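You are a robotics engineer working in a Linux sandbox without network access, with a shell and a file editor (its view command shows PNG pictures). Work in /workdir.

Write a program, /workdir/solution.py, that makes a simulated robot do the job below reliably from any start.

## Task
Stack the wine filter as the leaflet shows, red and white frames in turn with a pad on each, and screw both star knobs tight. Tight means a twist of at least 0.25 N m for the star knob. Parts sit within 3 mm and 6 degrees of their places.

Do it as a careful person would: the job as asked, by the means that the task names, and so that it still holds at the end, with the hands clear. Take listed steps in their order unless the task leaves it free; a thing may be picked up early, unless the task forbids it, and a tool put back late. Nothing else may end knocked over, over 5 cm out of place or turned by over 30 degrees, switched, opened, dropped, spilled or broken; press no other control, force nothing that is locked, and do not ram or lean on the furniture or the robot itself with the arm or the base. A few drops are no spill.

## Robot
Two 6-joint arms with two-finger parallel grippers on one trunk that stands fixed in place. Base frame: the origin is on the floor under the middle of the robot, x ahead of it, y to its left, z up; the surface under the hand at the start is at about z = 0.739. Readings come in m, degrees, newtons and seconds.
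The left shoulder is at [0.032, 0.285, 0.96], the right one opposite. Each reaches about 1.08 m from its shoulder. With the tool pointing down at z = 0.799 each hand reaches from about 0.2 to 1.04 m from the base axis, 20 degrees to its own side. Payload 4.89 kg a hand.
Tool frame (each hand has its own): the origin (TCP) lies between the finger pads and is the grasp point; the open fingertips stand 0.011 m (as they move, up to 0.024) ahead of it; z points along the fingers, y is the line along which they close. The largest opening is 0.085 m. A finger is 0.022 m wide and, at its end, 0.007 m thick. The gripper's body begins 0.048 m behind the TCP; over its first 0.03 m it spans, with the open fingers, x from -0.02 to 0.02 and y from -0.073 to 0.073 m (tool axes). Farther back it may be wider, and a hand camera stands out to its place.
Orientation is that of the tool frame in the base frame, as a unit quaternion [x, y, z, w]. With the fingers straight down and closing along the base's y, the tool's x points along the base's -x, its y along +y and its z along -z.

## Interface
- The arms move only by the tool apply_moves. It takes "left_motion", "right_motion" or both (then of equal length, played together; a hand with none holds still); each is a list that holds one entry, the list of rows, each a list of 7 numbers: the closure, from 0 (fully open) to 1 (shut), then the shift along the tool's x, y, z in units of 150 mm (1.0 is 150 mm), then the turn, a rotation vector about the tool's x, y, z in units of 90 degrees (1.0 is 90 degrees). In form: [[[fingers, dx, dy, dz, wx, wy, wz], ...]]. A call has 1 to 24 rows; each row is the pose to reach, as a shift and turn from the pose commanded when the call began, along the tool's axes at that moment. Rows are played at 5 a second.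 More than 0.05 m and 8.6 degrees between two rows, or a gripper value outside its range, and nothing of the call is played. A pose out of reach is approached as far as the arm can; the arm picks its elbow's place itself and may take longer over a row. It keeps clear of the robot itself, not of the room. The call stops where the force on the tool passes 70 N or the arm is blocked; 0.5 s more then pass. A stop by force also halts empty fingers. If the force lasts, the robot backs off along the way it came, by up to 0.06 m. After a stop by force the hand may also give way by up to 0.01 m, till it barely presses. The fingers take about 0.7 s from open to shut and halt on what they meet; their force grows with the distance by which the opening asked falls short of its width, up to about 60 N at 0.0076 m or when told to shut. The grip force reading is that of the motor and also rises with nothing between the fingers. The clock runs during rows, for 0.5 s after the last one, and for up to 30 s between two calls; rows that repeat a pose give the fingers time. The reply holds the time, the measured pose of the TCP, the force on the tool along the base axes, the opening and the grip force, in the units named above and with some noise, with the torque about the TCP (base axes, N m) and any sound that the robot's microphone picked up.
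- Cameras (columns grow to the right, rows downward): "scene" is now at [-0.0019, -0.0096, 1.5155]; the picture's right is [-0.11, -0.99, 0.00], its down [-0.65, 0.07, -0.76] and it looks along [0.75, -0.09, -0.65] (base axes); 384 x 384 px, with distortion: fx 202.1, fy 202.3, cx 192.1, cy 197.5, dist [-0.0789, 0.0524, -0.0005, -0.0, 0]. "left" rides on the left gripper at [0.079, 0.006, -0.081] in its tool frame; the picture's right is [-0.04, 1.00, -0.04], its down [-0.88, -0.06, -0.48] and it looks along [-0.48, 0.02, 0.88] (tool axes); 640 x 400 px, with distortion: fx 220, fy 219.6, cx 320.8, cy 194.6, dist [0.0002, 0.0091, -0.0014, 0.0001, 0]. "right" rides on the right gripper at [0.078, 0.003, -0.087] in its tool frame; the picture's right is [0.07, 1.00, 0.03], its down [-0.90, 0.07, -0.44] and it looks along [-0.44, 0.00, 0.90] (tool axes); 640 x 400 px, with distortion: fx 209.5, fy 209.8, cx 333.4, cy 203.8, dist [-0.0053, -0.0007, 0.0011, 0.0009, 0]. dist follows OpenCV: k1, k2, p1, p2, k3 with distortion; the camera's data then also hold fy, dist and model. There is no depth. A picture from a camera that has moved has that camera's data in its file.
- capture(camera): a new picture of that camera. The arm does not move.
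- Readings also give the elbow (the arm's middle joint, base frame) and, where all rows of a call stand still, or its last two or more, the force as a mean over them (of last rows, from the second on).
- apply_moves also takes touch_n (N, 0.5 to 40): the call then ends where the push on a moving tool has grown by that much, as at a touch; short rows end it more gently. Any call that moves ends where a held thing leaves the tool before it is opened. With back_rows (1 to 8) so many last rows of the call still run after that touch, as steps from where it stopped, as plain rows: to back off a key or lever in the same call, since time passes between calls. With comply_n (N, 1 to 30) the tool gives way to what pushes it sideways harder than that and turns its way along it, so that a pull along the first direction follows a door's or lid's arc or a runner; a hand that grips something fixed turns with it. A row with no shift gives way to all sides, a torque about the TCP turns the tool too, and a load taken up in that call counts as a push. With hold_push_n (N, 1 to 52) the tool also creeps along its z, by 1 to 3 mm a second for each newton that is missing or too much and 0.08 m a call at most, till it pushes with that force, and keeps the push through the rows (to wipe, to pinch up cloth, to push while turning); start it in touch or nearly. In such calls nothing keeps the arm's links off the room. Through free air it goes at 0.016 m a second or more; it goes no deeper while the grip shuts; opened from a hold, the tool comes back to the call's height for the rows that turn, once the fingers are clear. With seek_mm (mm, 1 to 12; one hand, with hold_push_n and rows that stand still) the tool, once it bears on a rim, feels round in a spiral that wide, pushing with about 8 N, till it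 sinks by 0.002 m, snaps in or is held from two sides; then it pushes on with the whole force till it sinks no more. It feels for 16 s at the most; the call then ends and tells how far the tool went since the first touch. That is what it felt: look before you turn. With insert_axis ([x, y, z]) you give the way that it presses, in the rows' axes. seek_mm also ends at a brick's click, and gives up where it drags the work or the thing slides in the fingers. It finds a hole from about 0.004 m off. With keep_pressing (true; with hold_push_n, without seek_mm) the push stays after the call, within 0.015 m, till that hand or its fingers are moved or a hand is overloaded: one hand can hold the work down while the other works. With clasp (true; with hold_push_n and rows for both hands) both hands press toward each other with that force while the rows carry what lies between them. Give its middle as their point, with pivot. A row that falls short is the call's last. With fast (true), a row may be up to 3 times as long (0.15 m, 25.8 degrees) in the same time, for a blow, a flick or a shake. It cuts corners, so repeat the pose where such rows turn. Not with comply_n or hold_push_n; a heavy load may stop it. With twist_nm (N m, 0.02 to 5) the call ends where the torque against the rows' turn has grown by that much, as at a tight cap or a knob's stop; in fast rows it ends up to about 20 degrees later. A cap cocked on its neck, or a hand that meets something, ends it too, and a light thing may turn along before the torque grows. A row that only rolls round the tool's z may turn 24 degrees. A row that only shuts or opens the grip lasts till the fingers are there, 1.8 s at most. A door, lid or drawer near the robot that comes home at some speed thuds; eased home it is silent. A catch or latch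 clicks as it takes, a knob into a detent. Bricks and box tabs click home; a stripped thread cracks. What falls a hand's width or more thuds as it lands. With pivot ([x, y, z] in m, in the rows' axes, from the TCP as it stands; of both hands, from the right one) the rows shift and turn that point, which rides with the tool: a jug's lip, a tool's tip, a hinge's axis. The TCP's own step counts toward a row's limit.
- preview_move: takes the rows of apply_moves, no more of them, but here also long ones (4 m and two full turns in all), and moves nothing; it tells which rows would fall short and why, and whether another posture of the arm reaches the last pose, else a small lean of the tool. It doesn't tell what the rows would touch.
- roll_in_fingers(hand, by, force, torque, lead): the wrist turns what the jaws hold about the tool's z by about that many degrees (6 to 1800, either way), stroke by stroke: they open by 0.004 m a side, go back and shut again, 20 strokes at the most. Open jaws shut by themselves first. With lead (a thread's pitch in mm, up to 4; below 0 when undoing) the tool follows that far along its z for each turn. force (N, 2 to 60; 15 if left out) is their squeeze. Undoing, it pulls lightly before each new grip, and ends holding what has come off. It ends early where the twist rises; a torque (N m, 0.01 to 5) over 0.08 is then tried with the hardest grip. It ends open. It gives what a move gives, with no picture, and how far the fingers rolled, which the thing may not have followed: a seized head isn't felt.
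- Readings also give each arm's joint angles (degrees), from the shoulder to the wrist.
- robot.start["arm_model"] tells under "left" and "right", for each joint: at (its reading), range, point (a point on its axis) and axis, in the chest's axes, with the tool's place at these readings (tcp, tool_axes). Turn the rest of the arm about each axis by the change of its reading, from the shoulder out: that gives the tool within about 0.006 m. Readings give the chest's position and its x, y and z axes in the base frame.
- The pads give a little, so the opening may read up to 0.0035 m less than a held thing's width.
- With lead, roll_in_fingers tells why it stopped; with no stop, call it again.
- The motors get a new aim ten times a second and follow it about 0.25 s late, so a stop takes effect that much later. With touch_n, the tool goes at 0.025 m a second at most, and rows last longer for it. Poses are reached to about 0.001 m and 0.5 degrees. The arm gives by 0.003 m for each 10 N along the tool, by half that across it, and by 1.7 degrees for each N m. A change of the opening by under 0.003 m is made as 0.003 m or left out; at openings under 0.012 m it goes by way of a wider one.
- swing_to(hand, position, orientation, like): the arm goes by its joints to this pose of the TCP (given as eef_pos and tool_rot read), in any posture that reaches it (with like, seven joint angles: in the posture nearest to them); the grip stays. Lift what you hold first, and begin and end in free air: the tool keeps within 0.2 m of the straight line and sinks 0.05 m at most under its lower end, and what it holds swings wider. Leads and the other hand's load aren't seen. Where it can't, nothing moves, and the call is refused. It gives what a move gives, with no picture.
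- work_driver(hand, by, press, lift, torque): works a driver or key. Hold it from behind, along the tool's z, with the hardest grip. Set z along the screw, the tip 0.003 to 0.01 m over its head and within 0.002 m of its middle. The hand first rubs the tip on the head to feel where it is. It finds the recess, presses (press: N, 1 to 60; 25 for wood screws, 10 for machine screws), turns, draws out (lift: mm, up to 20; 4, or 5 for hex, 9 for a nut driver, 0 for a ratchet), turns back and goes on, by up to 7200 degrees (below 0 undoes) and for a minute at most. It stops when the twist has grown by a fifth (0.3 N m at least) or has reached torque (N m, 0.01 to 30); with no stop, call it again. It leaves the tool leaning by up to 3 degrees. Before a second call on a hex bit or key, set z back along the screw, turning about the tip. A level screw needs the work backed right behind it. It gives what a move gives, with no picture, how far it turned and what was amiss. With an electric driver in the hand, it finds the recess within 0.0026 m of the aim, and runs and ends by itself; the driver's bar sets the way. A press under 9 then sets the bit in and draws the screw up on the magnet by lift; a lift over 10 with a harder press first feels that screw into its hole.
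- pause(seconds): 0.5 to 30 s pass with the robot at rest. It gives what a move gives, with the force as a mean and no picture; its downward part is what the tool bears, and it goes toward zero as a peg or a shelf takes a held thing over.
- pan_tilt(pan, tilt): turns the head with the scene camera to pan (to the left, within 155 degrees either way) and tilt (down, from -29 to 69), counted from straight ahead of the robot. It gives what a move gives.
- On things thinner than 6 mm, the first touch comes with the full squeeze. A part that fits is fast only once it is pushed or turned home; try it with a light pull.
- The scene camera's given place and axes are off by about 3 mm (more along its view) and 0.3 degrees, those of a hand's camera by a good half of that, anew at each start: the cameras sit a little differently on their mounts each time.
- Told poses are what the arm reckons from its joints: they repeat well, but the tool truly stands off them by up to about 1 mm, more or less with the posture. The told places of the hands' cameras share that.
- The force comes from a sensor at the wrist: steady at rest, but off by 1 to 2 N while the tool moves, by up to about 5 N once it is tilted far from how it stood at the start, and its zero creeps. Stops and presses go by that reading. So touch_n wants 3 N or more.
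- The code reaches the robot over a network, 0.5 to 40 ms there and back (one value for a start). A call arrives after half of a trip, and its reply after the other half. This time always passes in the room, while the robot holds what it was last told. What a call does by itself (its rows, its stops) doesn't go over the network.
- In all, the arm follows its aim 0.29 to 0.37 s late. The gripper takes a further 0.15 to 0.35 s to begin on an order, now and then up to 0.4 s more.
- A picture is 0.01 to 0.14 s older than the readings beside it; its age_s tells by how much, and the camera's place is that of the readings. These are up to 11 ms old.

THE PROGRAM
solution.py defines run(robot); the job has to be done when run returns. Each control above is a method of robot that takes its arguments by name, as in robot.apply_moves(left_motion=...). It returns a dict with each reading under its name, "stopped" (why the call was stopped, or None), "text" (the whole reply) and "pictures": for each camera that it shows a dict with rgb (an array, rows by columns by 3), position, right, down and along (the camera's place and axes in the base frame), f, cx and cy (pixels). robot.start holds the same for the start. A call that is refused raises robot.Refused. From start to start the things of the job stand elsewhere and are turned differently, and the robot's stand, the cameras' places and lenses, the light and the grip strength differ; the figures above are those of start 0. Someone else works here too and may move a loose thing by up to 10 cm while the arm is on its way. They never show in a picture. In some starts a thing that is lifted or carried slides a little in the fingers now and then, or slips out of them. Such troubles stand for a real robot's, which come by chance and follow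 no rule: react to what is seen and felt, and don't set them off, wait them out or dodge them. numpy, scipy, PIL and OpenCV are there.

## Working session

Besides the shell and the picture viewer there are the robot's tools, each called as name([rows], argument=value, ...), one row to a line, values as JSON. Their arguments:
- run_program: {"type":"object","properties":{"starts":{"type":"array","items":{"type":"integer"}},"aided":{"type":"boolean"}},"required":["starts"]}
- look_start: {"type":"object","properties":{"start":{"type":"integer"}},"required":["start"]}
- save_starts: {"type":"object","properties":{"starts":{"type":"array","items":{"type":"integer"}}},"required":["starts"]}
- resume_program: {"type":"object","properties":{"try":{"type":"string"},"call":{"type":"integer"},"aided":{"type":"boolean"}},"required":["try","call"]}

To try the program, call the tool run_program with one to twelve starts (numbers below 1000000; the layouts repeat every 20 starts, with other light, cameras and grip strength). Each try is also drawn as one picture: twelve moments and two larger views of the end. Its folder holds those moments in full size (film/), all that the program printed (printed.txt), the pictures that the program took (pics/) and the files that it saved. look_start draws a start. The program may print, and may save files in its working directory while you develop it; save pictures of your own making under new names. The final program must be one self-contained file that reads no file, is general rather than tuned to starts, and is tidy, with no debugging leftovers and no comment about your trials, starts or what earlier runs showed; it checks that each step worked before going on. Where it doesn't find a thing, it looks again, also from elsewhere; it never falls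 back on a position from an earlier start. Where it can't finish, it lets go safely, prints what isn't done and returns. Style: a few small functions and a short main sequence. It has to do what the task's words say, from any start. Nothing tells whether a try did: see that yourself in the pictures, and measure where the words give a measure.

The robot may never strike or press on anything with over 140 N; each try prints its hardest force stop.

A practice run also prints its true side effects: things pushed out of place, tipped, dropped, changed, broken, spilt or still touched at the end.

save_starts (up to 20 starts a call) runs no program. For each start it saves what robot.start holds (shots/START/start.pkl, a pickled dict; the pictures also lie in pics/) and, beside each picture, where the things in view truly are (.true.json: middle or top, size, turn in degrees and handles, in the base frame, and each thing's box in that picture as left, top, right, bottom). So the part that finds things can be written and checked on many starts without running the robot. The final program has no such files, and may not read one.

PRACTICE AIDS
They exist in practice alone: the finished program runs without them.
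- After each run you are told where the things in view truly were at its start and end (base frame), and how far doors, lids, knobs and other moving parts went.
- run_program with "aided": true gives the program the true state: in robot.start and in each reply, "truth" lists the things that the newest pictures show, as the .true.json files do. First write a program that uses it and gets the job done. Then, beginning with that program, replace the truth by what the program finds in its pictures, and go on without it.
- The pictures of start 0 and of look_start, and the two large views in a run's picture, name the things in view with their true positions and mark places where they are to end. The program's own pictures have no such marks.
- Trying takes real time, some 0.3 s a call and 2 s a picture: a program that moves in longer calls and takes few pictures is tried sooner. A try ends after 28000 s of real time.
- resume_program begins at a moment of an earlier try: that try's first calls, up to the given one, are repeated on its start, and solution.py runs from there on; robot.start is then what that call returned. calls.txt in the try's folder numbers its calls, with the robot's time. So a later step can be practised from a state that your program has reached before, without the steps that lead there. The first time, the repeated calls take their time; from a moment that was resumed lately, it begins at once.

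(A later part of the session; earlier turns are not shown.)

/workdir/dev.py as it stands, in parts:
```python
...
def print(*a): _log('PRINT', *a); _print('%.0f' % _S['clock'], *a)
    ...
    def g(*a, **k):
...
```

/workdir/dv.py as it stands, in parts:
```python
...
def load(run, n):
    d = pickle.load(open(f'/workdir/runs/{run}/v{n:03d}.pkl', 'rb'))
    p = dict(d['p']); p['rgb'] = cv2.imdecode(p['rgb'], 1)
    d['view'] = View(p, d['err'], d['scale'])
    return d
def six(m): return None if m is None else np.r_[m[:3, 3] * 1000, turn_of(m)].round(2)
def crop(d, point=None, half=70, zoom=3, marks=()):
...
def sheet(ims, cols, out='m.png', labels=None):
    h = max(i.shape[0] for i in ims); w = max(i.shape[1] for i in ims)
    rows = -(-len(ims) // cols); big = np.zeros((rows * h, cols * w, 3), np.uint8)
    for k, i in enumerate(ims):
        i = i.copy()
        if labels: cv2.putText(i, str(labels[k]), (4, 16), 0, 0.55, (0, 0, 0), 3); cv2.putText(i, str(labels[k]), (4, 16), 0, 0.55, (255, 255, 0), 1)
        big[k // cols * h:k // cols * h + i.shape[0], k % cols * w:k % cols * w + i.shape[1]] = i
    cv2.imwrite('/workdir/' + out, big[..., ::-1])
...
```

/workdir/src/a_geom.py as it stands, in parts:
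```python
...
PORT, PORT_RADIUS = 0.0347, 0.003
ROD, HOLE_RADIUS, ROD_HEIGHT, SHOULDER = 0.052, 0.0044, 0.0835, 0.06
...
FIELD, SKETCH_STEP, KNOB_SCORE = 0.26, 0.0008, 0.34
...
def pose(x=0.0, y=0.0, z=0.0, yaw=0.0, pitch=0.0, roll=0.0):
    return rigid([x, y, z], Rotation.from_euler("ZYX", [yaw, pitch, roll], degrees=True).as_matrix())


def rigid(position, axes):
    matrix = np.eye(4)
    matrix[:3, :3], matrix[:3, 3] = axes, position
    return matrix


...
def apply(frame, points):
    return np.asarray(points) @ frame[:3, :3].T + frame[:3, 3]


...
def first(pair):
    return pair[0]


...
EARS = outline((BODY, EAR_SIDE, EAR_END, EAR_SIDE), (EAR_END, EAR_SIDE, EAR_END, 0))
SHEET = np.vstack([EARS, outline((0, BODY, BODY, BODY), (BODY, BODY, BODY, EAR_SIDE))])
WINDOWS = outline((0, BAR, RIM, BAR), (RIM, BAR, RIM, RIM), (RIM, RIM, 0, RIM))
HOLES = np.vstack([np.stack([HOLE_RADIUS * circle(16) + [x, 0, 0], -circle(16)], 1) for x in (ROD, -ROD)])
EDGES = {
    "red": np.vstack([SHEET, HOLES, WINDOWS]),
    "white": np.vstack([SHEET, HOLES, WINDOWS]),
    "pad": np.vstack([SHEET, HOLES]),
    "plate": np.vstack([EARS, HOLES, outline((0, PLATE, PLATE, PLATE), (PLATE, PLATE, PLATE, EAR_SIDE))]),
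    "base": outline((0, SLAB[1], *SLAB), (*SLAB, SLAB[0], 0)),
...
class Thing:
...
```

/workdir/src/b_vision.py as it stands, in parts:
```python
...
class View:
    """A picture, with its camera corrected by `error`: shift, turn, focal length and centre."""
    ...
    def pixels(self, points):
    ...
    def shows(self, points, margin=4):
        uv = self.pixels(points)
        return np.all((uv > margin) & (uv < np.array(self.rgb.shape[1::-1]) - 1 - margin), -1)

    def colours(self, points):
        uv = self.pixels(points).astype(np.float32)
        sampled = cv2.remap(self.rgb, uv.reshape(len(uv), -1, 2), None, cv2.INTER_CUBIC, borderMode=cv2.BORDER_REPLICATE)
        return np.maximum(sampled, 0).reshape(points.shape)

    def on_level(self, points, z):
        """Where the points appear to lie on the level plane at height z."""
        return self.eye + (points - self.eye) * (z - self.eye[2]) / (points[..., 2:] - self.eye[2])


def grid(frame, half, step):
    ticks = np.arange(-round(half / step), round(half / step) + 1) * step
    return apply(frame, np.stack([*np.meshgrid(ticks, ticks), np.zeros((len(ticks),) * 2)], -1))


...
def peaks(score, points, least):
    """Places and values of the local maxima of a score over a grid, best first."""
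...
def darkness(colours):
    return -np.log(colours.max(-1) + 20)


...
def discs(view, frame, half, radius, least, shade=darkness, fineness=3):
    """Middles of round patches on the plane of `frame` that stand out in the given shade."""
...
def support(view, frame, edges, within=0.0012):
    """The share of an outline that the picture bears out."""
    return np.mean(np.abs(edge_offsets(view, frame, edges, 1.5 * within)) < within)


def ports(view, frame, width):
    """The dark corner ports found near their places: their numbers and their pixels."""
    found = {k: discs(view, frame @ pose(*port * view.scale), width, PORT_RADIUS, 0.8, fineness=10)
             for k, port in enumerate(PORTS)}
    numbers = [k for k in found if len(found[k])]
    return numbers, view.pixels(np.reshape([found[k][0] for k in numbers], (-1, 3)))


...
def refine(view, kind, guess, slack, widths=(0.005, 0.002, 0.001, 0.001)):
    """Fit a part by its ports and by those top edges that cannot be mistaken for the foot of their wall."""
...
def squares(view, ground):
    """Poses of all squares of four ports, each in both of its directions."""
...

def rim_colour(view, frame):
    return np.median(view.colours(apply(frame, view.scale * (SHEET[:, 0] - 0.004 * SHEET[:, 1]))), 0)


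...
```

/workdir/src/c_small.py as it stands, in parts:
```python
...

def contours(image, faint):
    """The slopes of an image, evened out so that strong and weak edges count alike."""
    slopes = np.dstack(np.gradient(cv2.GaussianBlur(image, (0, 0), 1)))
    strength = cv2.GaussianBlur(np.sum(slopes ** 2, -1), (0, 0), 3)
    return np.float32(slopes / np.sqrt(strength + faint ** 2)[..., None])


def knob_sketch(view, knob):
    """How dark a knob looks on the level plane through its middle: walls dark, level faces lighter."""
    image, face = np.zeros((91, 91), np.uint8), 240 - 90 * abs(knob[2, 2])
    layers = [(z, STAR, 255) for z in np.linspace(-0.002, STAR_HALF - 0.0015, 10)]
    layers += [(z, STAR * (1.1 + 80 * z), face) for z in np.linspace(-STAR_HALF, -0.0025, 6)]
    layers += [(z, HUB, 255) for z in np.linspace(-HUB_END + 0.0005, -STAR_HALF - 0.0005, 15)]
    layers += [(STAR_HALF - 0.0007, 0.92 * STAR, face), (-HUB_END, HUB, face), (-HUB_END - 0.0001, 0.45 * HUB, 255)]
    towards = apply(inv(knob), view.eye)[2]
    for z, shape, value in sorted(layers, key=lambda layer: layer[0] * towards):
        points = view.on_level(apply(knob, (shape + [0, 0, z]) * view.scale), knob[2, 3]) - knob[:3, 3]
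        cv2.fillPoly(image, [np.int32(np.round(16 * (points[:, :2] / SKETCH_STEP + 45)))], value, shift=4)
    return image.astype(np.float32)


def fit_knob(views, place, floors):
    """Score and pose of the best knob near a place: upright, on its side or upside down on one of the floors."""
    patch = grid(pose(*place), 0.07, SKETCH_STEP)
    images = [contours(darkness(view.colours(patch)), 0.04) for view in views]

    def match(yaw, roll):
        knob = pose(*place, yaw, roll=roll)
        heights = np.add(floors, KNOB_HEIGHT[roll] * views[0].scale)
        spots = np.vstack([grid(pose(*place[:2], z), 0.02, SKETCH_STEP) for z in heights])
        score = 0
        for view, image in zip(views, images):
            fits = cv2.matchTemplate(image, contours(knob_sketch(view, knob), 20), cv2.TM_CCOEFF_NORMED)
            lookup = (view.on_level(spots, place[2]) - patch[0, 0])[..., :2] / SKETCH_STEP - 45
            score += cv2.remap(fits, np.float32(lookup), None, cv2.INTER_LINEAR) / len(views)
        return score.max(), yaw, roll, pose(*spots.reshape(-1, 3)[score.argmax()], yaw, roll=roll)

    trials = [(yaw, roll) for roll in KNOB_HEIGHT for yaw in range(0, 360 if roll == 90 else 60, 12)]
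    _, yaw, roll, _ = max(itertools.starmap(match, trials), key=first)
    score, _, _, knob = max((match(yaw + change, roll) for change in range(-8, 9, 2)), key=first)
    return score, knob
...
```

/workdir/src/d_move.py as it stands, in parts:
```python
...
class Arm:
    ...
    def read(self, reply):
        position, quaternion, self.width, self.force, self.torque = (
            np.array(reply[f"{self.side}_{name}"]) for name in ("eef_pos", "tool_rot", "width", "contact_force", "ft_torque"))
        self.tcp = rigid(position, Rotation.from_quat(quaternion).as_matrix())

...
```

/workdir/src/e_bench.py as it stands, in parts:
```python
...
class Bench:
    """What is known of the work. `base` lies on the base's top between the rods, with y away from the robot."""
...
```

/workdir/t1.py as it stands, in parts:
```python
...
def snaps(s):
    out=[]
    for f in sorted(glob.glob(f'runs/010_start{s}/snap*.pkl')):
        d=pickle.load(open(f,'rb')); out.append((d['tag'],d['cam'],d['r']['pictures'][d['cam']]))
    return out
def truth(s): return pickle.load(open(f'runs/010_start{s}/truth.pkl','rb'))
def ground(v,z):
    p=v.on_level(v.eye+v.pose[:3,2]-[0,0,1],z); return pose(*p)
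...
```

```bash
cd /workdir; awk '$1>476 && $1<492' runs/013_start49/log.txt | cut -c1-190; echo ......; sed -n '/===== 9 /,$p' runs/013_start49/log.txt | cut -c1-260 | head -75
```

```text
 477.3      . r ['pick']  [-234.8   57.5   17. ] lag [-0.6 -0.7  1.2] [ 0.1  0.1 -0. ] F [ 0.1 -0.4  0.1] w 0.04
 479.3   pick 0.0275 [-0.  0. -0.]
 481.4      . r ['thread_on']  [-231.3   54.1  150.3] lag [-0.3 -0.7  0.3] [ 0.1  0.1 -0. ] F [-0.2 -0.4 -0.4] w 0.0275
 483.9      . r ['thread_on']  [-188.    45.2  150.4] lag [-249.9   45.2   28.9] [   0.5    0.3 -145.5] F [-0.   0.1  0.1] w 0.0275
 485.8      . r ['thread_on']  [-176.1   42.4  149.8] lag [-238.    42.4   28.3] [   1.3    0.4 -153.8] F [-0.3  0.1  0. ] w 0.0275
 487.6      . r ['thread_on']  [-164.5   39.6  148.9] lag [-226.4   39.7   27.4] [   2.4    0.7 -162.6] F [0.2 0.3 0. ] w 0.0275
 487.6   PRINT pad: the right hand does not get to its goal
......
 564.9  add> ===== 9 washer cpu 52
 572.1   examine v65 washer [127.   48.2  -7.8   0.    0.   -0. ] -> [127.   48.1  -7.9   0.    0.   -0. ]
 572.1   plan right cost 1 tip [ 0.  0. -5.] lean 0 place None
 578.9      . r ['pick']  [127.4  48.1   9.6] lag [ 0.4  0.1 -0.5] [0.2 0.1 0.1] F [-0.   0.2  0.4] w 0.036
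 580.8   pick 0.0232 [-0.  0. -0.]
 582.8      . r ['thread_on']  [127.5  48.  150.5] lag [ 0.6 -0.1  0.5] [0.2 0.1 0.1] F [ 0.2  0.  -0.4] w 0.0232
 584.4      . r ['thread_on']  [ 54.2   0.2 119.1] lag [ 0.2  0.2 -0. ] [0.  0.1 0.1] F [0.  0.2 0.3] w 0.0232
 584.4    see_held v66 [-0.09  0.54  0.   -0.   -0.    0.  ] at [ 54.11   0.69 101.1 ] yaw 0.13 tilt 0.1
 586.0      . r ['thread_on']  [ 53.8  -0.8 109.7] lag [-0.2 -0.3  0.1] [-0.   0.   0.1] F [0.3 0.2 0.2] w 0.0232
 588.7      . r ['thread_on']  [ 54.1  -1.  101.6] lag [ 0.  -0.4 -0. ] [0.  0.1 0.1] F [0.1 0.5 0.3] w 0.0232
 588.7    see_held v67 [ 0.11 -0.    0.    0.   -0.    0.  ] at [54.09 -0.48 83.6 ] yaw 0.13 tilt 0.1
 590.4      . r ['lower']  [54.  -0.8 93.7] lag [-0.  -0.2 -0.3] [0.  0.1 0.1] F [0.4 0.2 0.5] w 0.0232
 595.6    see_fitted v68 [-0.82 -1.02  0.    0.    0.   -0.  ]
 595.6  add> ===== 10 washer cpu 54
 601.3   examine v71 washer [-129.    46.3   -7.8    0.     0.    -0. ] -> [-129.4   46.4   -8.     0.     0.    -0. ]
 601.3   plan right cost 2 tip [ 0.  0. -5.] lean 0 place None
 607.9      . r ['pick']  [-129.7   46.7    9.9] lag [-0.3  0.3 -0.1] [-0.  -0.2  0. ] F [0.  0.3 0.4] w 0.036
 609.7   pick 0.0235 [ 0. -0. -0.]
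 611.7      . r ['thread_on']  [-129.8   46.1  149.8] lag [-0.3 -0.2 -0.2] [-0.1 -0.2  0. ] F [0.1 0.4 0. ] w 0.0235
 613.4      . r ['thread_on']  [-53.6   0.2 118.9] lag [ 0.3  0.2 -0.2] [-0.1 -0.2  0. ] F [-0.1  0.1  0.1] w 0.0235
 613.4    see_held v72 [-0.06 -0.34  0.   -0.    0.    0.  ] at [-53.64  -0.1  100.9 ] yaw 0.02 tilt 0.3
 615.0      . r ['thread_on']  [-53.7  -0.  109.1] lag [ 0.2 -0.4 -0.5] [-0.1 -0.2  0. ] F [ 0.3 -0.  -0.1] w 0.0235
 617.6      . r ['thread_on']  [-54.   -0.1 101.9] lag [-0.1 -0.5  0.3] [-0.1 -0.2  0. ] F [0.  0.  0.6] w 0.0235
 617.6    see_held v73 [-0.07  0.39  0.   -0.    0.   -0.  ] at [-54.05  -0.    83.9 ] yaw 0.02 tilt 0.3
 619.4      . r ['lower']  [-54.1   0.2  94.4] lag [-0.2 -0.1  0.4] [-0.  -0.2  0. ] F [-0.4  0.2 -0.1] w 0.0235
 624.0    see_fitted v74 [ 0.23  0.17  0.    0.    0.   -0.  ]
 624.0  add> ===== 11 knob cpu 57
 631.0   examine v77 knob [ -46.8 -175.2  -11.1   37.7  176.     0. ] -> [ -50.8 -172.2  -21.    40.8  175.3    0. ]
 631.0   plan left cost 111 tip [3. 5. 0.] lean 30 place [  77.9 -210.5  -11.7  -17.    98.6  -76.8]
 647.3      . l ['pick']  [ -49.8 -177.9   -0.4] lag [ 0.5 -0.2  0.6] [-0.1 -0.   0. ] F [-0.1 -0.6 -1.4] w 0.0452
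 649.4   pick 0.032 [ 0.  0. -0.]
 659.3      . l ['put_down'] TOUCH [  62.8 -198.    -4.1] lag [ 0.1 -0.3  0.1] [ 0.2  0.  -0. ] F [0.9 1.3 0.1] w 0.032
 675.2   examine v80 knob [  77.9 -210.5  -11.7  -17.    98.6  -76.8] -> [  70.6 -218.   -11.7   84.3   37.3   37.3]
 675.2   plan right cost 111 tip [ 0. -6. -6.] lean 30 place [  77.9 -210.5   -8.5   -0.     0.    63.6]
 682.9      . r ['pick']  [  74.7 -221.7    2.1] lag [ 0.  -0.   0.4] [ 0.2  0.1 -0.1] F [-0.1 -1.1 -0.1] w 0.048
 685.0   pick 0.0367 [-0.  0. -0.]
 694.8      . r ['put_down'] TOUCH [  65.4 -204.5   -3.6] lag [-0.4 -0.   0. ] [ 0.1  0.1 -0.2] F [0.6 1.5 0.2] w 0.0367
 706.4   examine v83 knob [  77.9 -210.5   -8.5   -0.     0.    63.6] -> [  79.5 -211.4   -8.5    0.     0.   123.8]
 706.4   plan right cost 0 tip [ 0.  0. -6.] lean 0 place None
 713.4      . r ['pick']  [  79.4 -211.3    7.7] lag [-0.2  0.  -0.3] [-0.1 -0.1  0. ] F [ 0.2 -0.3  0.1] w 0.0452
 715.8   pick 0.032 [-0. -0.  0.]
 717.9      . r ['thread_on']  [  79.5 -211.9  149.9] lag [-0.  -0.5 -0.1] [-0.   0.1  0.1] F [ 0.3 -0.  -0.5] w 0.032
 719.9      . r ['thread_on']  [ 54.7   0.3 134.7] lag [0.7 0.3 0.4] [0.2 0.1 0.2] F [ 0.2  0.1 -0.1] w 0.032
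 719.9    see_held v84 [0. 0. 0. 0. 0. 0.] at [ 54.63   0.24 118.2 ] yaw -59.76 tilt 0.3
 721.2      . r ['thread_on']  [ 53.6  -0.3 124.7] lag [-0.4 -0.3 -0.1] [ 0.  -0.3 -0.3] F [ 0.3  0.4 -0.2] w 0.032
 724.2      . r ['thread_on'] TOUCH [ 53.9  -0.4 116.1] lag [-0.  -0.4 -0.7] [ 0.  -0.2 -0.3] F [ 0.3 -0.1  0. ] w 0.032
 724.2    see_held v85 [0. 0. 0. 0. 0. 0.] at [53.9  -0.34 99.6 ] yaw -60.33 tilt 0.2
 727.9      . r ['start_thread']  [ 54.   -0.5 115.7] lag [ 0.1 -0.5 -1.1] [-0.2 -0.1 -0.3] F [ 0.1 -0.5  5.1] w 0.032 T [-0.04  0.04  0.01] yaw 75.9
 801.8    ROLL ['fingers rolled: 1060.0', 'strokes: 7'] [ 54.   -0.2 111.9   0.3  -0.  -40.4] [ 0.1 -0.4  0. ] [0.06 0.02 0.02] 0.0475
 813.8       . r ['resistance']  [ 54.   -0.2 111.9] lag [0. 0. 0.] [-0.   0.2  0.4] F [ 0.4  0.1 -0.3] w 0.032 T [0.06 0.03 0.03] yaw 14.1
 816.9    resistance 0.01
 883.8    ROLL ['fingers rolled: 900.0', 'strokes: 6'] [ 54.1  -0.8 110.4  -0.3   0.  -40.3] [-0.1 -0.3 -0.2] [ 0.05 -0.01  0.01] 0.054
 895.9       . r ['resistance']  [ 54.   -0.9 110.5] lag [-0.1 -0.1  0.1] [ 0.  -0.   0.4] F [ 0.8 -0.2 -0.2] w 0.0365 T [ 0.08 -0.04  0.03] yaw 14.3
 899.0    resistance 0.02
 925.5    STOP the twist at the wrist rose to the torque asked for
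 925.5    ROLL ['fingers rolled: 130.0', 'strokes: 3', 'stopped: the twist at the wrist rose to the torque asked for'] [ 53.6  -0.5 109.8  -0.2  -0.   22.3] [-0.3 -0.8  0.2] [ 0.12 -0.04  0.01] 0.0525
 929.0     STOP stopped in row 4 (right hand): the torque grew by the amount asked; the commanded pose is now the measured one
 929.0       . r ['resistance'] TOUCH [ 53.6  -0.5 110. ] lag [0.  0.  0.2] [ 0.   0.  -0.2] F [0.3 0.7 0. ] w 0.036 T [ 0.03 -0.14  0.02] yaw 97.8
 931.6    resistance 0.01
 944.5    STOP the twist at the wrist rose to the torque asked for
 944.5    ROLL ['fingers rolled: 0.0', 'strokes: 2', 'stopped: the twist at the wrist rose to the torque asked for'] [ 53.6  -0.5 110.8   0.1   0.1  19.5] [-0.1 -0.6 -0.4] [ 0.06 -0.02  0.  ] 0.0532
 949.4     STOP stopped in row 8 (right hand): the torque grew by the amount asked; the commanded pose is now the measured one
 949.4       . r ['resistance'] TOUCH [ 53.6  -0.5 110.9] lag [0.  0.  0.1] [-0.  -0.  -0.2] F [ 0.8 -0.8  0.4] w 0.036 T [ 0.03 -0.07 -0.05] yaw 93.5
 952.1    resistance -0.05
 965.0    STOP the twist at the wrist rose to the torque asked for
 965.0    ROLL ['fingers rolled: 0.0', 'strokes: 2', 'stopped: the twist at the wrist rose to the torque asked for'] [ 53.9  -0.7 111.3   0.    0.2  15.6] [ 0.  -0.5 -0.1] [0.07 0.   0.02] 0.0525
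 968.5     STOP stopped in row 4 (right hand): the torque grew by the amount asked; the commanded pose is now the measured one
 968.5       . r ['resistance'] TOUCH [ 53.9  -0.6 111.2] lag [-0.   0.1 -0.1] [-0.  -0.  -0.1] F [1.  0.6 0. ] w 0.0352 T [ 0.09 -0.13 -0.03] yaw 91.1
 971.1    resistance -0.05
 984.9    STOP the twist at the wrist rose to the torque asked for
 984.9    ROLL ['fingers rolled: 1.0', 'strokes: 2', 'stopped: the twist at the wrist rose to the torque asked for'] [ 53.7  -0.7 111.7   0.    0.4   8.4] [-0.1 -0.6  0. ] [ 0.07 -0.01  0.02] 0.0508
1002.8       . r ['resistance']  [ 53.9  -1.2 111.8] lag [ 0.2 -0.6  0.1] [ 0.1 -0.   1. ] F [ 0.9 -2.9 -0.1] w 0.0325 T [0.03 0.04 0.41] yaw 63.6
1006.7    resistance 0.39
1012.3       . r ['feel_top'] TOUCH [ 53.6   0.  122.1] lag [-0.3  0.1 -0. ] [-0.1  0.2  0.1] F [0.5 0.2 0.6] w 0.0
1012.3    feel_top -0.1
```

```bash
cd /workdir; sed -n '/===== 4 /,$p' runs/013_start42/log.txt | cut -c1-190 | head -30; echo; sed -n '/===== 8 /,$p' runs/013_start40/log.txt | cut -c1-190 | head -30
```

```text
 278.9  add> ===== 4 red cpu 28
 281.8   examine v38 red [-343.5  153.9   -6.     0.3   -0.2   -5. ] -> [-343.8  153.9   -5.9   -0.2   -0.1  175.1]
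 281.8   plan left cost 4 tip [ 0.  0. -9.] lean 0 place None
 290.0      . l ['pick']  [-343.9  154.     8.6] lag [-0.1  0.1  0.5] [-0.2 -0.3 -0.1] F [-0.3 -0.3 -0.2] w 0.0267
 291.8   pick 0.0133 [-0. -0. -0.]
 293.8      . l ['thread_on']  [-344.   154.3  150.2] lag [-0.2  0.3  0.2] [-0.3 -0.2 -0.1] F [-0.7  0.7 -1.5] w 0.0133
 299.8      . l ['thread_on']  [  0.3   0.3 121.6] lag [0.3 0.3 0.8] [ 0.  -0.2  0.2] F [ 0.   0.3 -0.7] w 0.0133
 299.8    see_held v39 [ 0.65 -0.61 -0.69  0.71 -0.36  0.03] at [  0.93  -0.24 106.91] yaw 0.20 tilt 0.9
 302.2      . l ['thread_on']  [ -0.5   0.9 112.4] lag [0.1 0.1 0.4] [-0.3  0.1  0.2] F [-0.2  0.7 -0.8] w 0.0133
 303.9      . l ['thread_on'] TOUCH [ -0.7   0.5 109.2] lag [-0.1 -0.3 -0.1] [-0.3  0.1  0.2] F [-0.9 -0.  -0.4] w 0.0133
 303.9    see_held v40 [0.09 0.27 0.06 0.08 0.05 0.03] at [ 0.03 -0.02 94.58] yaw 0.23 tilt 0.3
 306.1      . l ['thread_on']  [ -0.5   1.3 115.2] lag [ 0.   0.5 -0.1] [-0.3  0.1  0.2] F [-0.7 -0.  -0.9] w 0.0133
 306.9      . l ['thread_on']  [ -0.5   0.5 111.8] lag [-0.2  0.4 -0.1] [-0.3 -0.   0.2] F [-0.1  0.  -1.2] w 0.0133
 309.5      . l ['thread_on']  [ -0.7   0.1 104. ] lag [-0.5  0.   0.1] [-0.3 -0.   0.2] F [-0.  -0.1 -0.6] w 0.0133
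 309.5    see_held v41 [ 0.02  0.34 -0.04 -0.04  0.01 -0.01] at [ 0.01 -0.08 89.34] yaw 0.22 tilt 0.3
 316.2      . l ['lower'] TOUCH [-0.5  0.2 87.1] lag [0.2 0.3 1.9] [-0.3 -0.   0.2] F [-3.8 -1.3  2.5] w 0.0133
 317.3      . l ['lower'] TOUCH [-0.4  0.2 87.1] lag [0.2 0.1 2. ] [-0.3 -0.   0.2] F [-1.5 -0.3  0.7] w 0.0133
 319.3      . l ['lower'] TOUCH [-0.4  0.2 87.1] lag [ 0.  -0.1  2.1] [-0.3 -0.   0.2] F [-4.  -0.5  2.8] w 0.0133
 321.1      . l ['lower'] TOUCH [-0.8 -1.  87.2] lag [-0.4 -1.5  2.3] [-0.2 -0.1  0.2] F [-1.   0.3  1.8] w 0.0133
 323.3     . l ['add']  [-0.7 -1.2 87.3] lag [-0.3 -1.7  2.4] [-0.3 -0.   0.2] F [-0.7 -0.1 -0.4] w 0.0236
 324.7       . l ['see_fitted']  [ -0.7  -2.4 150.4] lag [-0.4 -2.9  0.4] [-0.3 -0.   0.2] F [-0.4  0.3 -0.8] w 0.0236
 328.1       . l ['see_fitted']  [ -0.4  67.  150.6] lag [-0.4 -3.   0.6] [-0.3  0.1  0.2] F [ 0.2 -0.3 -0.9] w 0.0853
 328.1    see_fitted v42 None
 332.4      . l ['survey']  [-609.9 -233.1  258.8] lag [ 0.6 -3.3 -0.8] [0.1 0.  0. ] F [-0.  -0.1 -1. ] w 0.0853
 365.6   survey v54 ['knob', 'knob', 'knob', 'pad', 'pad', 'plate', 'washer', 'washer', 'washer', 'washer', 'white'] bare 8
 406.8   survey v66 ['knob', 'knob', 'knob', 'pad', 'pad', 'plate', 'washer', 'washer', 'washer', 'washer', 'white'] bare 8
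 406.8  PRINT Stopped: no loose red frame is to be seen. Not done: red frame, pad, white frame, pad, pressure plate, washer, washer, star knob, star knob
 411.1  END cpu 53

 595.1  add> ===== 8 plate cpu 49
 596.6   examine v63 plate [ -38.3  121.2   -9.4    0.5   -0.3 -167.6] -> [-38.4 121.   -9.    0.5   0.2  12.6]
 596.6   plan left cost 133 tip [-49.   0.  -1.] lean 30 place [ -80.  -210.   -18.6    0.     0.     0. ]
 613.3      . l ['pick']  [-96.1 108.   10.9] lag [0.8 0.2 0.8] [-0.1  0.2 -0.3] F [-0.  -1.6  0.5] w 0.0384
 615.3   pick 0.026 [ 0. -0.  0.]
 624.2      . l ['put_down'] TOUCH [-139.2 -209.6    1.6] lag [ 0.7  0.5 -0.1] [ 0.2 -0.1  0.1] F [ 0.3 -0.8 -0.5] w 0.026
 636.0   examine v64 plate [ -80.  -210.   -18.6    0.     0.     0. ] -> None
 677.7   survey v76 ['knob', 'knob', 'knob', 'plate', 'washer', 'washer'] bare 7
 681.8   examine v77 plate [ -79.3 -209.6  -19.    -1.5   -0.7   -0.2] -> None
 723.5   survey v89 ['knob', 'knob', 'knob', 'washer', 'washer'] bare 7
 723.5  PRINT Stopped: no loose pressure plate is to be seen. Not done: pressure plate, washer, washer, star knob, star knob
 728.0  END cpu 68
```

```bash
cd /workdir
grep -h "as much as was asked" runs/00*/printed.txt | cut -c1-260 | head -3; python3 - <<'EOF'
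from dv import *
a=load('013_start42',42); b=load('013_start40',64); c=load('013_start40',77)
import os
n=max(int(f[1:4]) for f in os.listdir('runs/013_start49') if f.endswith('.pkl'))
e=load('013_start49',n); f=load('013_start49',84)
P=apply(b['base'],[-0.08,-0.21,-0.019])
sheet([crop(a,apply(a['base'],[0,0,.06]),130,1.5),crop(b,P,100,1.95),crop(c,P,100,1.95),crop(e,apply(e['tcp'],[0,0,.02]),195,1),crop(f,apply(f['tcp'],[0,0,.02]),65,3)],3)
v=a['view']; print([six(inv(a['base'])@q[0]) for q in squares(v,a['base']@pose(z=0.057))], (apply(inv(a['base']),discs(v,a['base']@pose(z=0.057),0.07,PORT_RADIUS,0.6))*1000).round())
for d in (b,c):
    v=d['view']; g=d['base']@pose(-0.08,-0.21,-0.0075)
    print((apply(inv(g),discs(v,g,0.08,HOLE_RADIUS,0.4))*1000).round())
    fr=refine(v,'plate',d['base']@pose(-0.08,-0.21,-0.019),[0.01]*3+[3]*3); print(six(inv(d['base'])@fr),support(v,fr,SHEET),support(v,fr,WINDOWS),support(v,fr,HOLES))
EOF
```

```text
STOP stopped in row 16 (left hand): the force on the tool changed by as much as was asked; the commanded pose now lies on the row's line, as far along as the tool got
   touch [0.6377, 0.0163, 0.794] F [0.3, 0.2, 0.2] T [-0.03, 0.02, 0.02] w 0.0 64.9 [('stopped in row 16 (left hand)', "the force on the tool changed by as much as was asked; the commanded pose now lies on the row's line, as far along as the tool got")]
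STOP stopped in row 22 (left hand): the force on the tool changed by as much as was asked; the commanded pose now lies on the row's line, as far along as the tool got
[] [[-38. -39.  57.]
 [-39.  37.  57.]
 [-11.  63.  57.]
 [ 38.  37.  57.]
 [-30.  29.  57.]
 [-29. -30.  57.]
 [ 30.  29.  57.]
 [ 29. -30.  57.]
 [ 28.   9.  57.]]
[[ 49.  -1.   0.]
 [ 34.  33.   0.]
 [-54. -12.   0.]
 [-34.  30.   0.]
 [ 34. -36.   0.]
 [-38.   6.   0.]
 [-53.   1.   0.]
 [-48. -12.   0.]
 [ 54. -14.   0.]
 [-17. -37.   0.]]
[ -79.92 -210.32  -16.94    0.34   -2.03    0.21] 0.9621212121212122 0.0 0.96875
[[ 49.   0.   0.]
 [ 58.   8.   0.]
 [ 35. -36.   0.]
 [-51.   0.   0.]
 [ 39. -13.   0.]
 [-39. -11.   0.]]
[ -79.86 -209.91  -18.6    -1.8    -5.16    0.2 ] 0.9545454545454546 0.02 1.0
```

View /workdir/m.png

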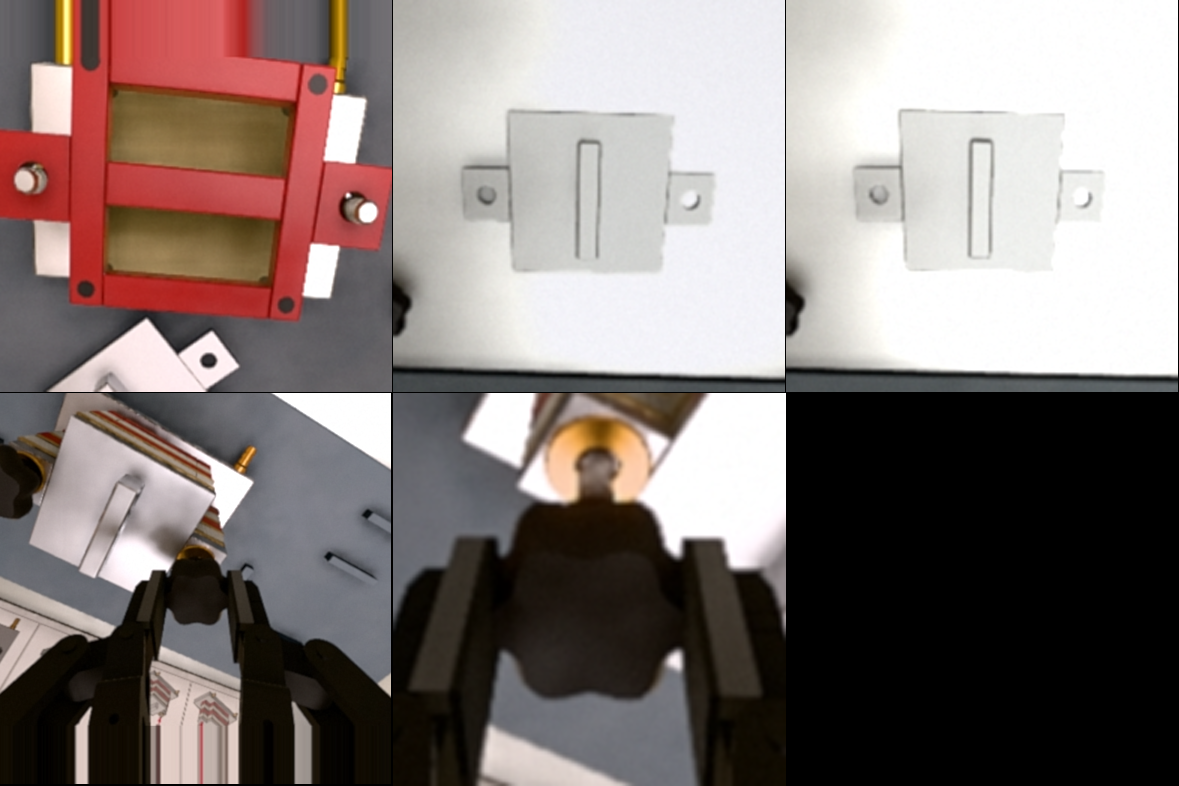

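```bash
cd /workdir; awk '{ if (0+gensub(/.* ([0-9.]+) s.*/,"\\1",1)>476 && 0+gensub(/.* ([0-9.]+) s.*/,"\\1",1)<495) print }' runs/013_start49/calls.txt | cut -c1-200 | head -20; head -3 runs/013_start49/calls.txt | cut -c1-200; awk '$1>455 && $1<477 || $1>488 && $1<530' runs/013_start49/log.txt | cut -c1-170; sed -n '/===== 12 /,$p' runs/013_start49/log.txt | grep "ROLL\|resistance'\|TOUCH" | cut -c1-200 | head -14
```

```text
214 477.3 s apply_moves
215 479.3 s apply_moves
216 481.4 s apply_moves
217 483.1 s apply_moves
218 483.9 s apply_moves
219 484.9 s apply_moves
220 485.8 s apply_moves
221 486.8 s apply_moves
222 487.6 s apply_moves
223 491.2 s apply_moves
224 494.2 s apply_moves
1 2.6 s apply_moves
2 4.7 s apply_moves
3 4.7 s capture
 458.6   examine v53 pad [-213.9  116.1   -3.     0.1   -0.  -109.5] -> [-213.6  116.5   -3.3   -0.2    0.1   70.6]
 458.6   plan right cost 26 tip [-54.   0.  -3.] lean 20 place None
 494.2      . r ['put_down'] TOUCH [  15.1 -210.8   -1.7] lag [-0.8 -0.6 -0.1] [-0.  -0.  -0.1] F [0.3 0.8 0.9] w 0.0275
 501.5    see_fitted v54 [ 0.48  0.12 -4.79 -0.27  0.2   0.34]
 503.9   examine v55 pad [  77.9 -210.5  -23.8    0.     0.    -0.4] -> [  78.  -212.   -23.6   -0.1    0.1   -0.6]
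 503.9   plan right cost 3 tip [-58.   0.  -6.] lean 0 place None
 512.1      . r ['pick'] TOUCH [  19.  -211.1   -5.6] lag [-0.9  0.2  0. ] [ 0.2  0.  -0.3] F [-0.   0.2  0.7] w 0.0405
 514.2   pick 0.0275 [ 0.01  0.01 -1.38]
 516.2      . r ['thread_on']  [  19.4 -210.9  149.9] lag [-0.4  0.4 -0.1] [ 0.   0.  -0.3] F [-0.1  0.1 -0.3] w 0.0275
 522.4      . r ['thread_on']  [ 58.    0.4 120.5] lag [-0.1  0.4  0. ] [-0.2 -0.1 -0.2] F [-0.2  0.3  0.7] w 0.0275
 522.4    see_held v56 [ 1.01  0.05 -1.76  0.01 -0.03  0.13] at [ -1.02   0.58 100.72] yaw -0.04 tilt 0.2
 524.3      . r ['thread_on']  [ 59.    0.1 113.2] lag [-0.1  0.2  0.5] [-0.1 -0.1 -0. ] F [-0.1  0.2  0.5] w 0.0275
 526.9      . r ['thread_on']  [ 59.3  -0.4 105.1] lag [ 0.2 -0.3  0.4] [-0.1 -0.1 -0. ] F [-0.   0.5  0.5] w 0.0275
 526.9    see_held v57 [-0.38  0.23 -0.18  0.03 -0.01  0.05] at [ 0.6  -0.48 85.14] yaw 0.01 tilt 0.2
1039.2      . r ['thread_on'] TOUCH [-54.3  -0.1 116.3] lag [-0.3 -0.1 -0.5] [ 0.1  0.2 -0.1] F [-1.2 -1.  -2.1] w 0.032
1117.9    ROLL ['fingers rolled: 1050.0', 'strokes: 7'] [-54.2  -0.1 111.3   0.1   0.1 -29.8] [ 0.2 -0.4  0.1] [0.03 0.04 0.01] 0.0475
1130.0       . r ['resistance']  [-54.2  -0.2 111.4] lag [-0.1 -0.1  0.1] [-0.  -0.   0.4] F [0.4 0.2 0.2] w 0.032 T [0.04 0.03 0.04] yaw 24.8
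1200.5    ROLL ['fingers rolled: 900.0', 'strokes: 6'] [-53.9  -0.  109.5  -0.1   0.2 -29.7] [ 0.1 -0.5  0.2] [0.07 0.03 0.01] 0.0535
1212.6       . r ['resistance']  [-54.   -0.1 109.6] lag [-0.1 -0.1  0.1] [-0. -0. -0.] F [ 0.5 -0.2  0.8] w 0.0365 T [ 0.03 -0.02  0.04] yaw 24.5
1242.4    ROLL ['fingers rolled: 130.0', 'strokes: 3', 'stopped: the twist at the wrist rose to the torque asked for'] [-55.2  -0.5 109.6  -0.3   0.   48.6] [ 0.3 -0.4  0.5] [0.04 0.05 0.01] 0.0527
1245.8       . r ['resistance'] TOUCH [-55.2  -0.6 109.8] lag [ 0.  -0.1  0.2] [0.1 0.1 1. ] F [ 0.7 -0.8  1. ] w 0.0345 T [ 0.06 -0.14  0.16] yaw 125.3
1261.2    ROLL ['fingers rolled: 0.0', 'strokes: 2', 'stopped: the twist at the wrist rose to the torque asked for'] [-54.8  -0.6 110.   -0.5   0.1  50. ] [-0.3 -0.4  0.6] [ 0.06 -0.02  0.01] 0.0495
1266.8       . r ['resistance'] TOUCH [-54.9  -1.3 110. ] lag [-0.1 -0.7  0. ] [ 0.2 -0.2 -0.1] F [-0.8  0.6  0.4] w 0.032 T [ 0.2  -0.53  0.08] yaw 122.6
1282.8    ROLL ['fingers rolled: 0.0', 'strokes: 2', 'stopped: the twist at the wrist rose to the torque asked for'] [-54.3  -2.1 110.6  -0.4   0.5  45.5] [ 0.1 -0.3  0.5] [ 0.05  0.02 -0.01] 0.0475
1286.2       . r ['resistance'] TOUCH [-54.2  -2.1 110.7] lag [ 0.1 -0.1  0.1] [ 0.  -0.   0.1] F [ 2.2 -3.2  3.3] w 0.032 T [ 0.2  -0.08 -0.01] yaw 121.3
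1301.8    ROLL ['fingers rolled: 0.0', 'strokes: 2', 'stopped: the twist at the wrist rose to the torque asked for'] [-53.6  -2.5 111.3  -0.4   0.4  42. ] [-0.5 -0.3  0.4] [ 0.05 -0.04  0.  ] 0.0475
1305.2       . r ['resistance'] TOUCH [-53.4  -2.6 111.4] lag [ 0.1 -0.1  0.1] [ 0.  -0.  -0.2] F [ 1.2 -0.7  1.8] w 0.032 T [ 0.02  0.45 -0.13] yaw 117.5
1321.3    ROLL ['fingers rolled: 0.0', 'strokes: 2', 'stopped: the twist at the wrist rose to the torque asked for'] [-53.9  -3.6 111.5  -0.4   0.4  38.4] [-0.2 -0.4  0.7] [0.04 0.   0.01] 0.0475
```

```bash
cd /workdir; cat > ed.py <<'EOF'
def sub(path, old, new):
    path = path if '.' in path else __import__('glob').glob(f'/workdir/src/{path}_*.py')[0]
    s = open(path).read()
    assert s.count(old) == 1, (path, old, s.count(old))
    open(path, 'w').write(s.replace(old, new))
def between(path, a, b, new):
    path = path if '.' in path else __import__('glob').glob(f'/workdir/src/{path}_*.py')[0]
    s = open(path).read()
    i = s.index(a); j = s.index(b, i) if b else len(s)
    open(path, 'w').write(s[:i] + new + s[j:])
EOF
cat > t17.py <<'EOF'
from dv import *
import t1, os
def busyness(colours):
    slopes = np.hypot(*np.gradient(cv2.GaussianBlur(darkness(colours), (0, 0), 0.7)))
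    return np.log(cv2.GaussianBlur(slopes, (0, 0), SG) + EPS)
cal=pickle.load(open('cal.pkl','rb')); D=[]
for s in t1.STARTS:
    base,sc,err=cal[s]; P=[t for t in t1.truth(s) if t['name']=='pressure plate'][0]
    for tag,h,p in t1.snaps(s):
        if tag=='survey': D.append((View(p,err[h],sc),base,np.array(P['centre']),sc))
for n in range(64,90):
    d=load('013_start40',n); D.append((d['view'],d['base'],apply(d['base'],[-.08,-.21,-.019]),d['scale']))
D=[d for d in D if 70<d[0].pixels(d[2])[0]<570 and 60<d[0].pixels(d[2])[1]<180]
print(len(D))
def test(name,f):
    hit=[];cnt=[]
    for v,base,c,sc in D:
        b=Bench.__new__(Bench); b.base=base;b.scale=sc; g=b.ground(v,-0.0075); sp=f(v,g); cc=v.on_level(c,g[2,3])
        r=[max(i,j) for (i,a),(j,bb) in itertools.combinations(enumerate(sp[:150]),2) if abs(norm(a-bb)/.104/sc-1)<.12 and norm((a+bb)/2-cc)<.005]
        hit.append(min(r) if r else -1); cnt.append(len(sp))
    print(name,hit,int(np.median(cnt)))
test('dark',lambda v,g:discs(v,g,FIELD,HOLE_RADIUS,0.6))
for SG,EPS,R in((1.5,.005,.006),(2,.005,.0065),(1.5,.01,.006)):
    test(f'busy {SG} {EPS} {R}',lambda v,g:discs(v,g,FIELD,R,0.5,busyness,6))
EOF
python3 t17.py
```

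```text
8
dark [3, -1, -1, -1, -1, -1, -1, -1] 15
busy 1.5 0.005 0.006 [9, 1, -1, 1, 1, -1, -1, 1] 241
busy 2 0.005 0.0065 [5, 1, -1, 1, 1, -1, -1, 1] 234
busy 1.5 0.01 0.006 [9, 1, -1, 1, 1, -1, 144, 1] 192
```

```bash
cd /workdir; python3 - <<'EOF'
from ed import *
sub('c', '''def contours(image, faint):
    """The slopes of an image, evened out so that strong and weak edges count alike."""
    slopes = np.dstack(np.gradient(cv2.GaussianBlur(image, (0, 0), 1)))
    strength = cv2.GaussianBlur(np.sum(slopes ** 2, -1), (0, 0), 3)
    return np.float32(slopes / np.sqrt(strength + faint ** 2)[..., None])


''', '')
between('b', 'def rim_colour', None, '''def contours(image, faint):
    """The slopes of an image, evened out so that strong and weak edges count alike."""
    slopes = np.dstack(np.gradient(cv2.GaussianBlur(image, (0, 0), 1)))
    strength = cv2.GaussianBlur(np.sum(slopes ** 2, -1), (0, 0), 3)
    return np.float32(slopes / np.sqrt(strength + faint ** 2)[..., None])


def plate_shapes(view, ground, half):
    """Rough poses of whatever has the outline of the pressure plate, the likeliest first."""
    points, yaws, scores = grid(ground, half, 0.002), np.arange(0, 180, 4), []
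    slopes = contours(darkness(view.colours(points)), 0.01) @ [1j, 1]
    for yaw in yaws:
        places, normals = apply(pose(yaw=yaw), EDGES["plate"]).swapaxes(0, 1)[..., :2]
        kernel = np.zeros((75, 75), complex)
        kernel[tuple(np.round(places * view.scale / 0.002 + 37).astype(int).T[::-1])] = (normals @ [1, 1j]) ** 2
        scores.append(sum(cv2.filter2D(part(slopes ** 2), -1, part(kernel)) for part in (np.real, np.imag)) / len(places))
    spots = peaks(np.max(scores, 0) * view.shows(points), points, 0.4)[0][:10]
    nearest = cKDTree(points.reshape(-1, 3)).query(spots)[1]
    return [rigid(spot, ground[:3, :3]) @ pose(yaw=yaw) for spot, yaw in zip(spots, yaws[np.argmax(scores, 0).flat[nearest]])]


def rim_colour(view, frame):
    return np.median(view.colours(apply(frame, view.scale * (SHEET[:, 0] - 0.004 * SHEET[:, 1]))), 0)


def find_plate(view, ground, half=FIELD, least=0.75):
    """The pressure plate is the one sheet with neither ports nor windows."""
    for guess in plate_shapes(view, ground, half):
        frame = refine(view, "plate", guess, [0.01] * 3 + [3] * 3)
        red, _, blue = rim_colour(view, frame)
        if (support(view, frame, SHEET) > least and support(view, frame, WINDOWS) < 0.5
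                and len(ports(view, frame, 0.003)[0]) < 2 and red < 1.5 * blue):
            return [Thing("plate", frame)]
    return []


def find_sheets(view, ground):
    """Frames and pads, known by their four ports."""
    things = []
    for both in squares(view, ground):
        frame = max(both, key=lambda f: support(view, f, EARS))
        red, green, _ = rim_colour(view, frame)
        if support(view, frame, EARS) > 0.3 and support(view, frame, SHEET) > 0.45:
            kind = "red" if red > 1.5 * green else "white" if support(view, frame, WINDOWS) > 0.6 else "pad"
            things.append(Thing(kind, frame))
    return things
''')
EOF
cat > t17.py <<'EOF'
from dv import *
import t1, os, time
cal=pickle.load(open('cal.pkl','rb')); D=[]
for s in t1.STARTS:
    base,sc,err=cal[s]; P=[t for t in t1.truth(s) if t['name']=='pressure plate'][0]
    for tag,h,p in t1.snaps(s)[::2]:
        if tag!='leaflet': D.append((s,View(p,err[h],sc),base,np.array(P['centre']),sc))
for n in range(64,90):
    d=load('013_start40',n); D.append((40,d['view'],d['base'],apply(d['base'],[-.08,-.21,-.019]),d['scale']))
R={}; t0=time.time()
for s,v,base,c,sc in D:
    b=Bench.__new__(Bench); b.base=base;b.scale=sc; g=b.ground(v,-0.0075)
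    vis=70<v.pixels(c)[0]<570 and 60<v.pixels(c)[1]<190 and np.abs(apply(inv(g),c)).max()<0.22
    f=find_plate(v,g); ok=bool(f) and norm((f[0].pose[:3,3]-c)[:2])<0.012
    R.setdefault(s,[]).append('V' if vis and ok else 'M' if vis and not f else 'v' if ok else 'F%s'%six(inv(base)@f[0].pose)[:3].round() if f else '.')
for s in R: print(s,''.join(R[s]))
print((time.time()-t0)/len(D))
EOF
python3 t17.py
```

```text
0 ..vvV..v.
1 ..vVV..V.
22 V.vVV..V.
3 .vv.v..V.
5 ..vVV..V.
6 ..vVv..V.
7 ..vVv..V.
29 ..vVV..V.
10 V.vvV..V.
15 ..vVV..V.
17 ..vVV..v.
19 ...Mv..v.
40 V......Vv....VF[ -92. -214.   -6.]v.....V....
0.572301496320696
```

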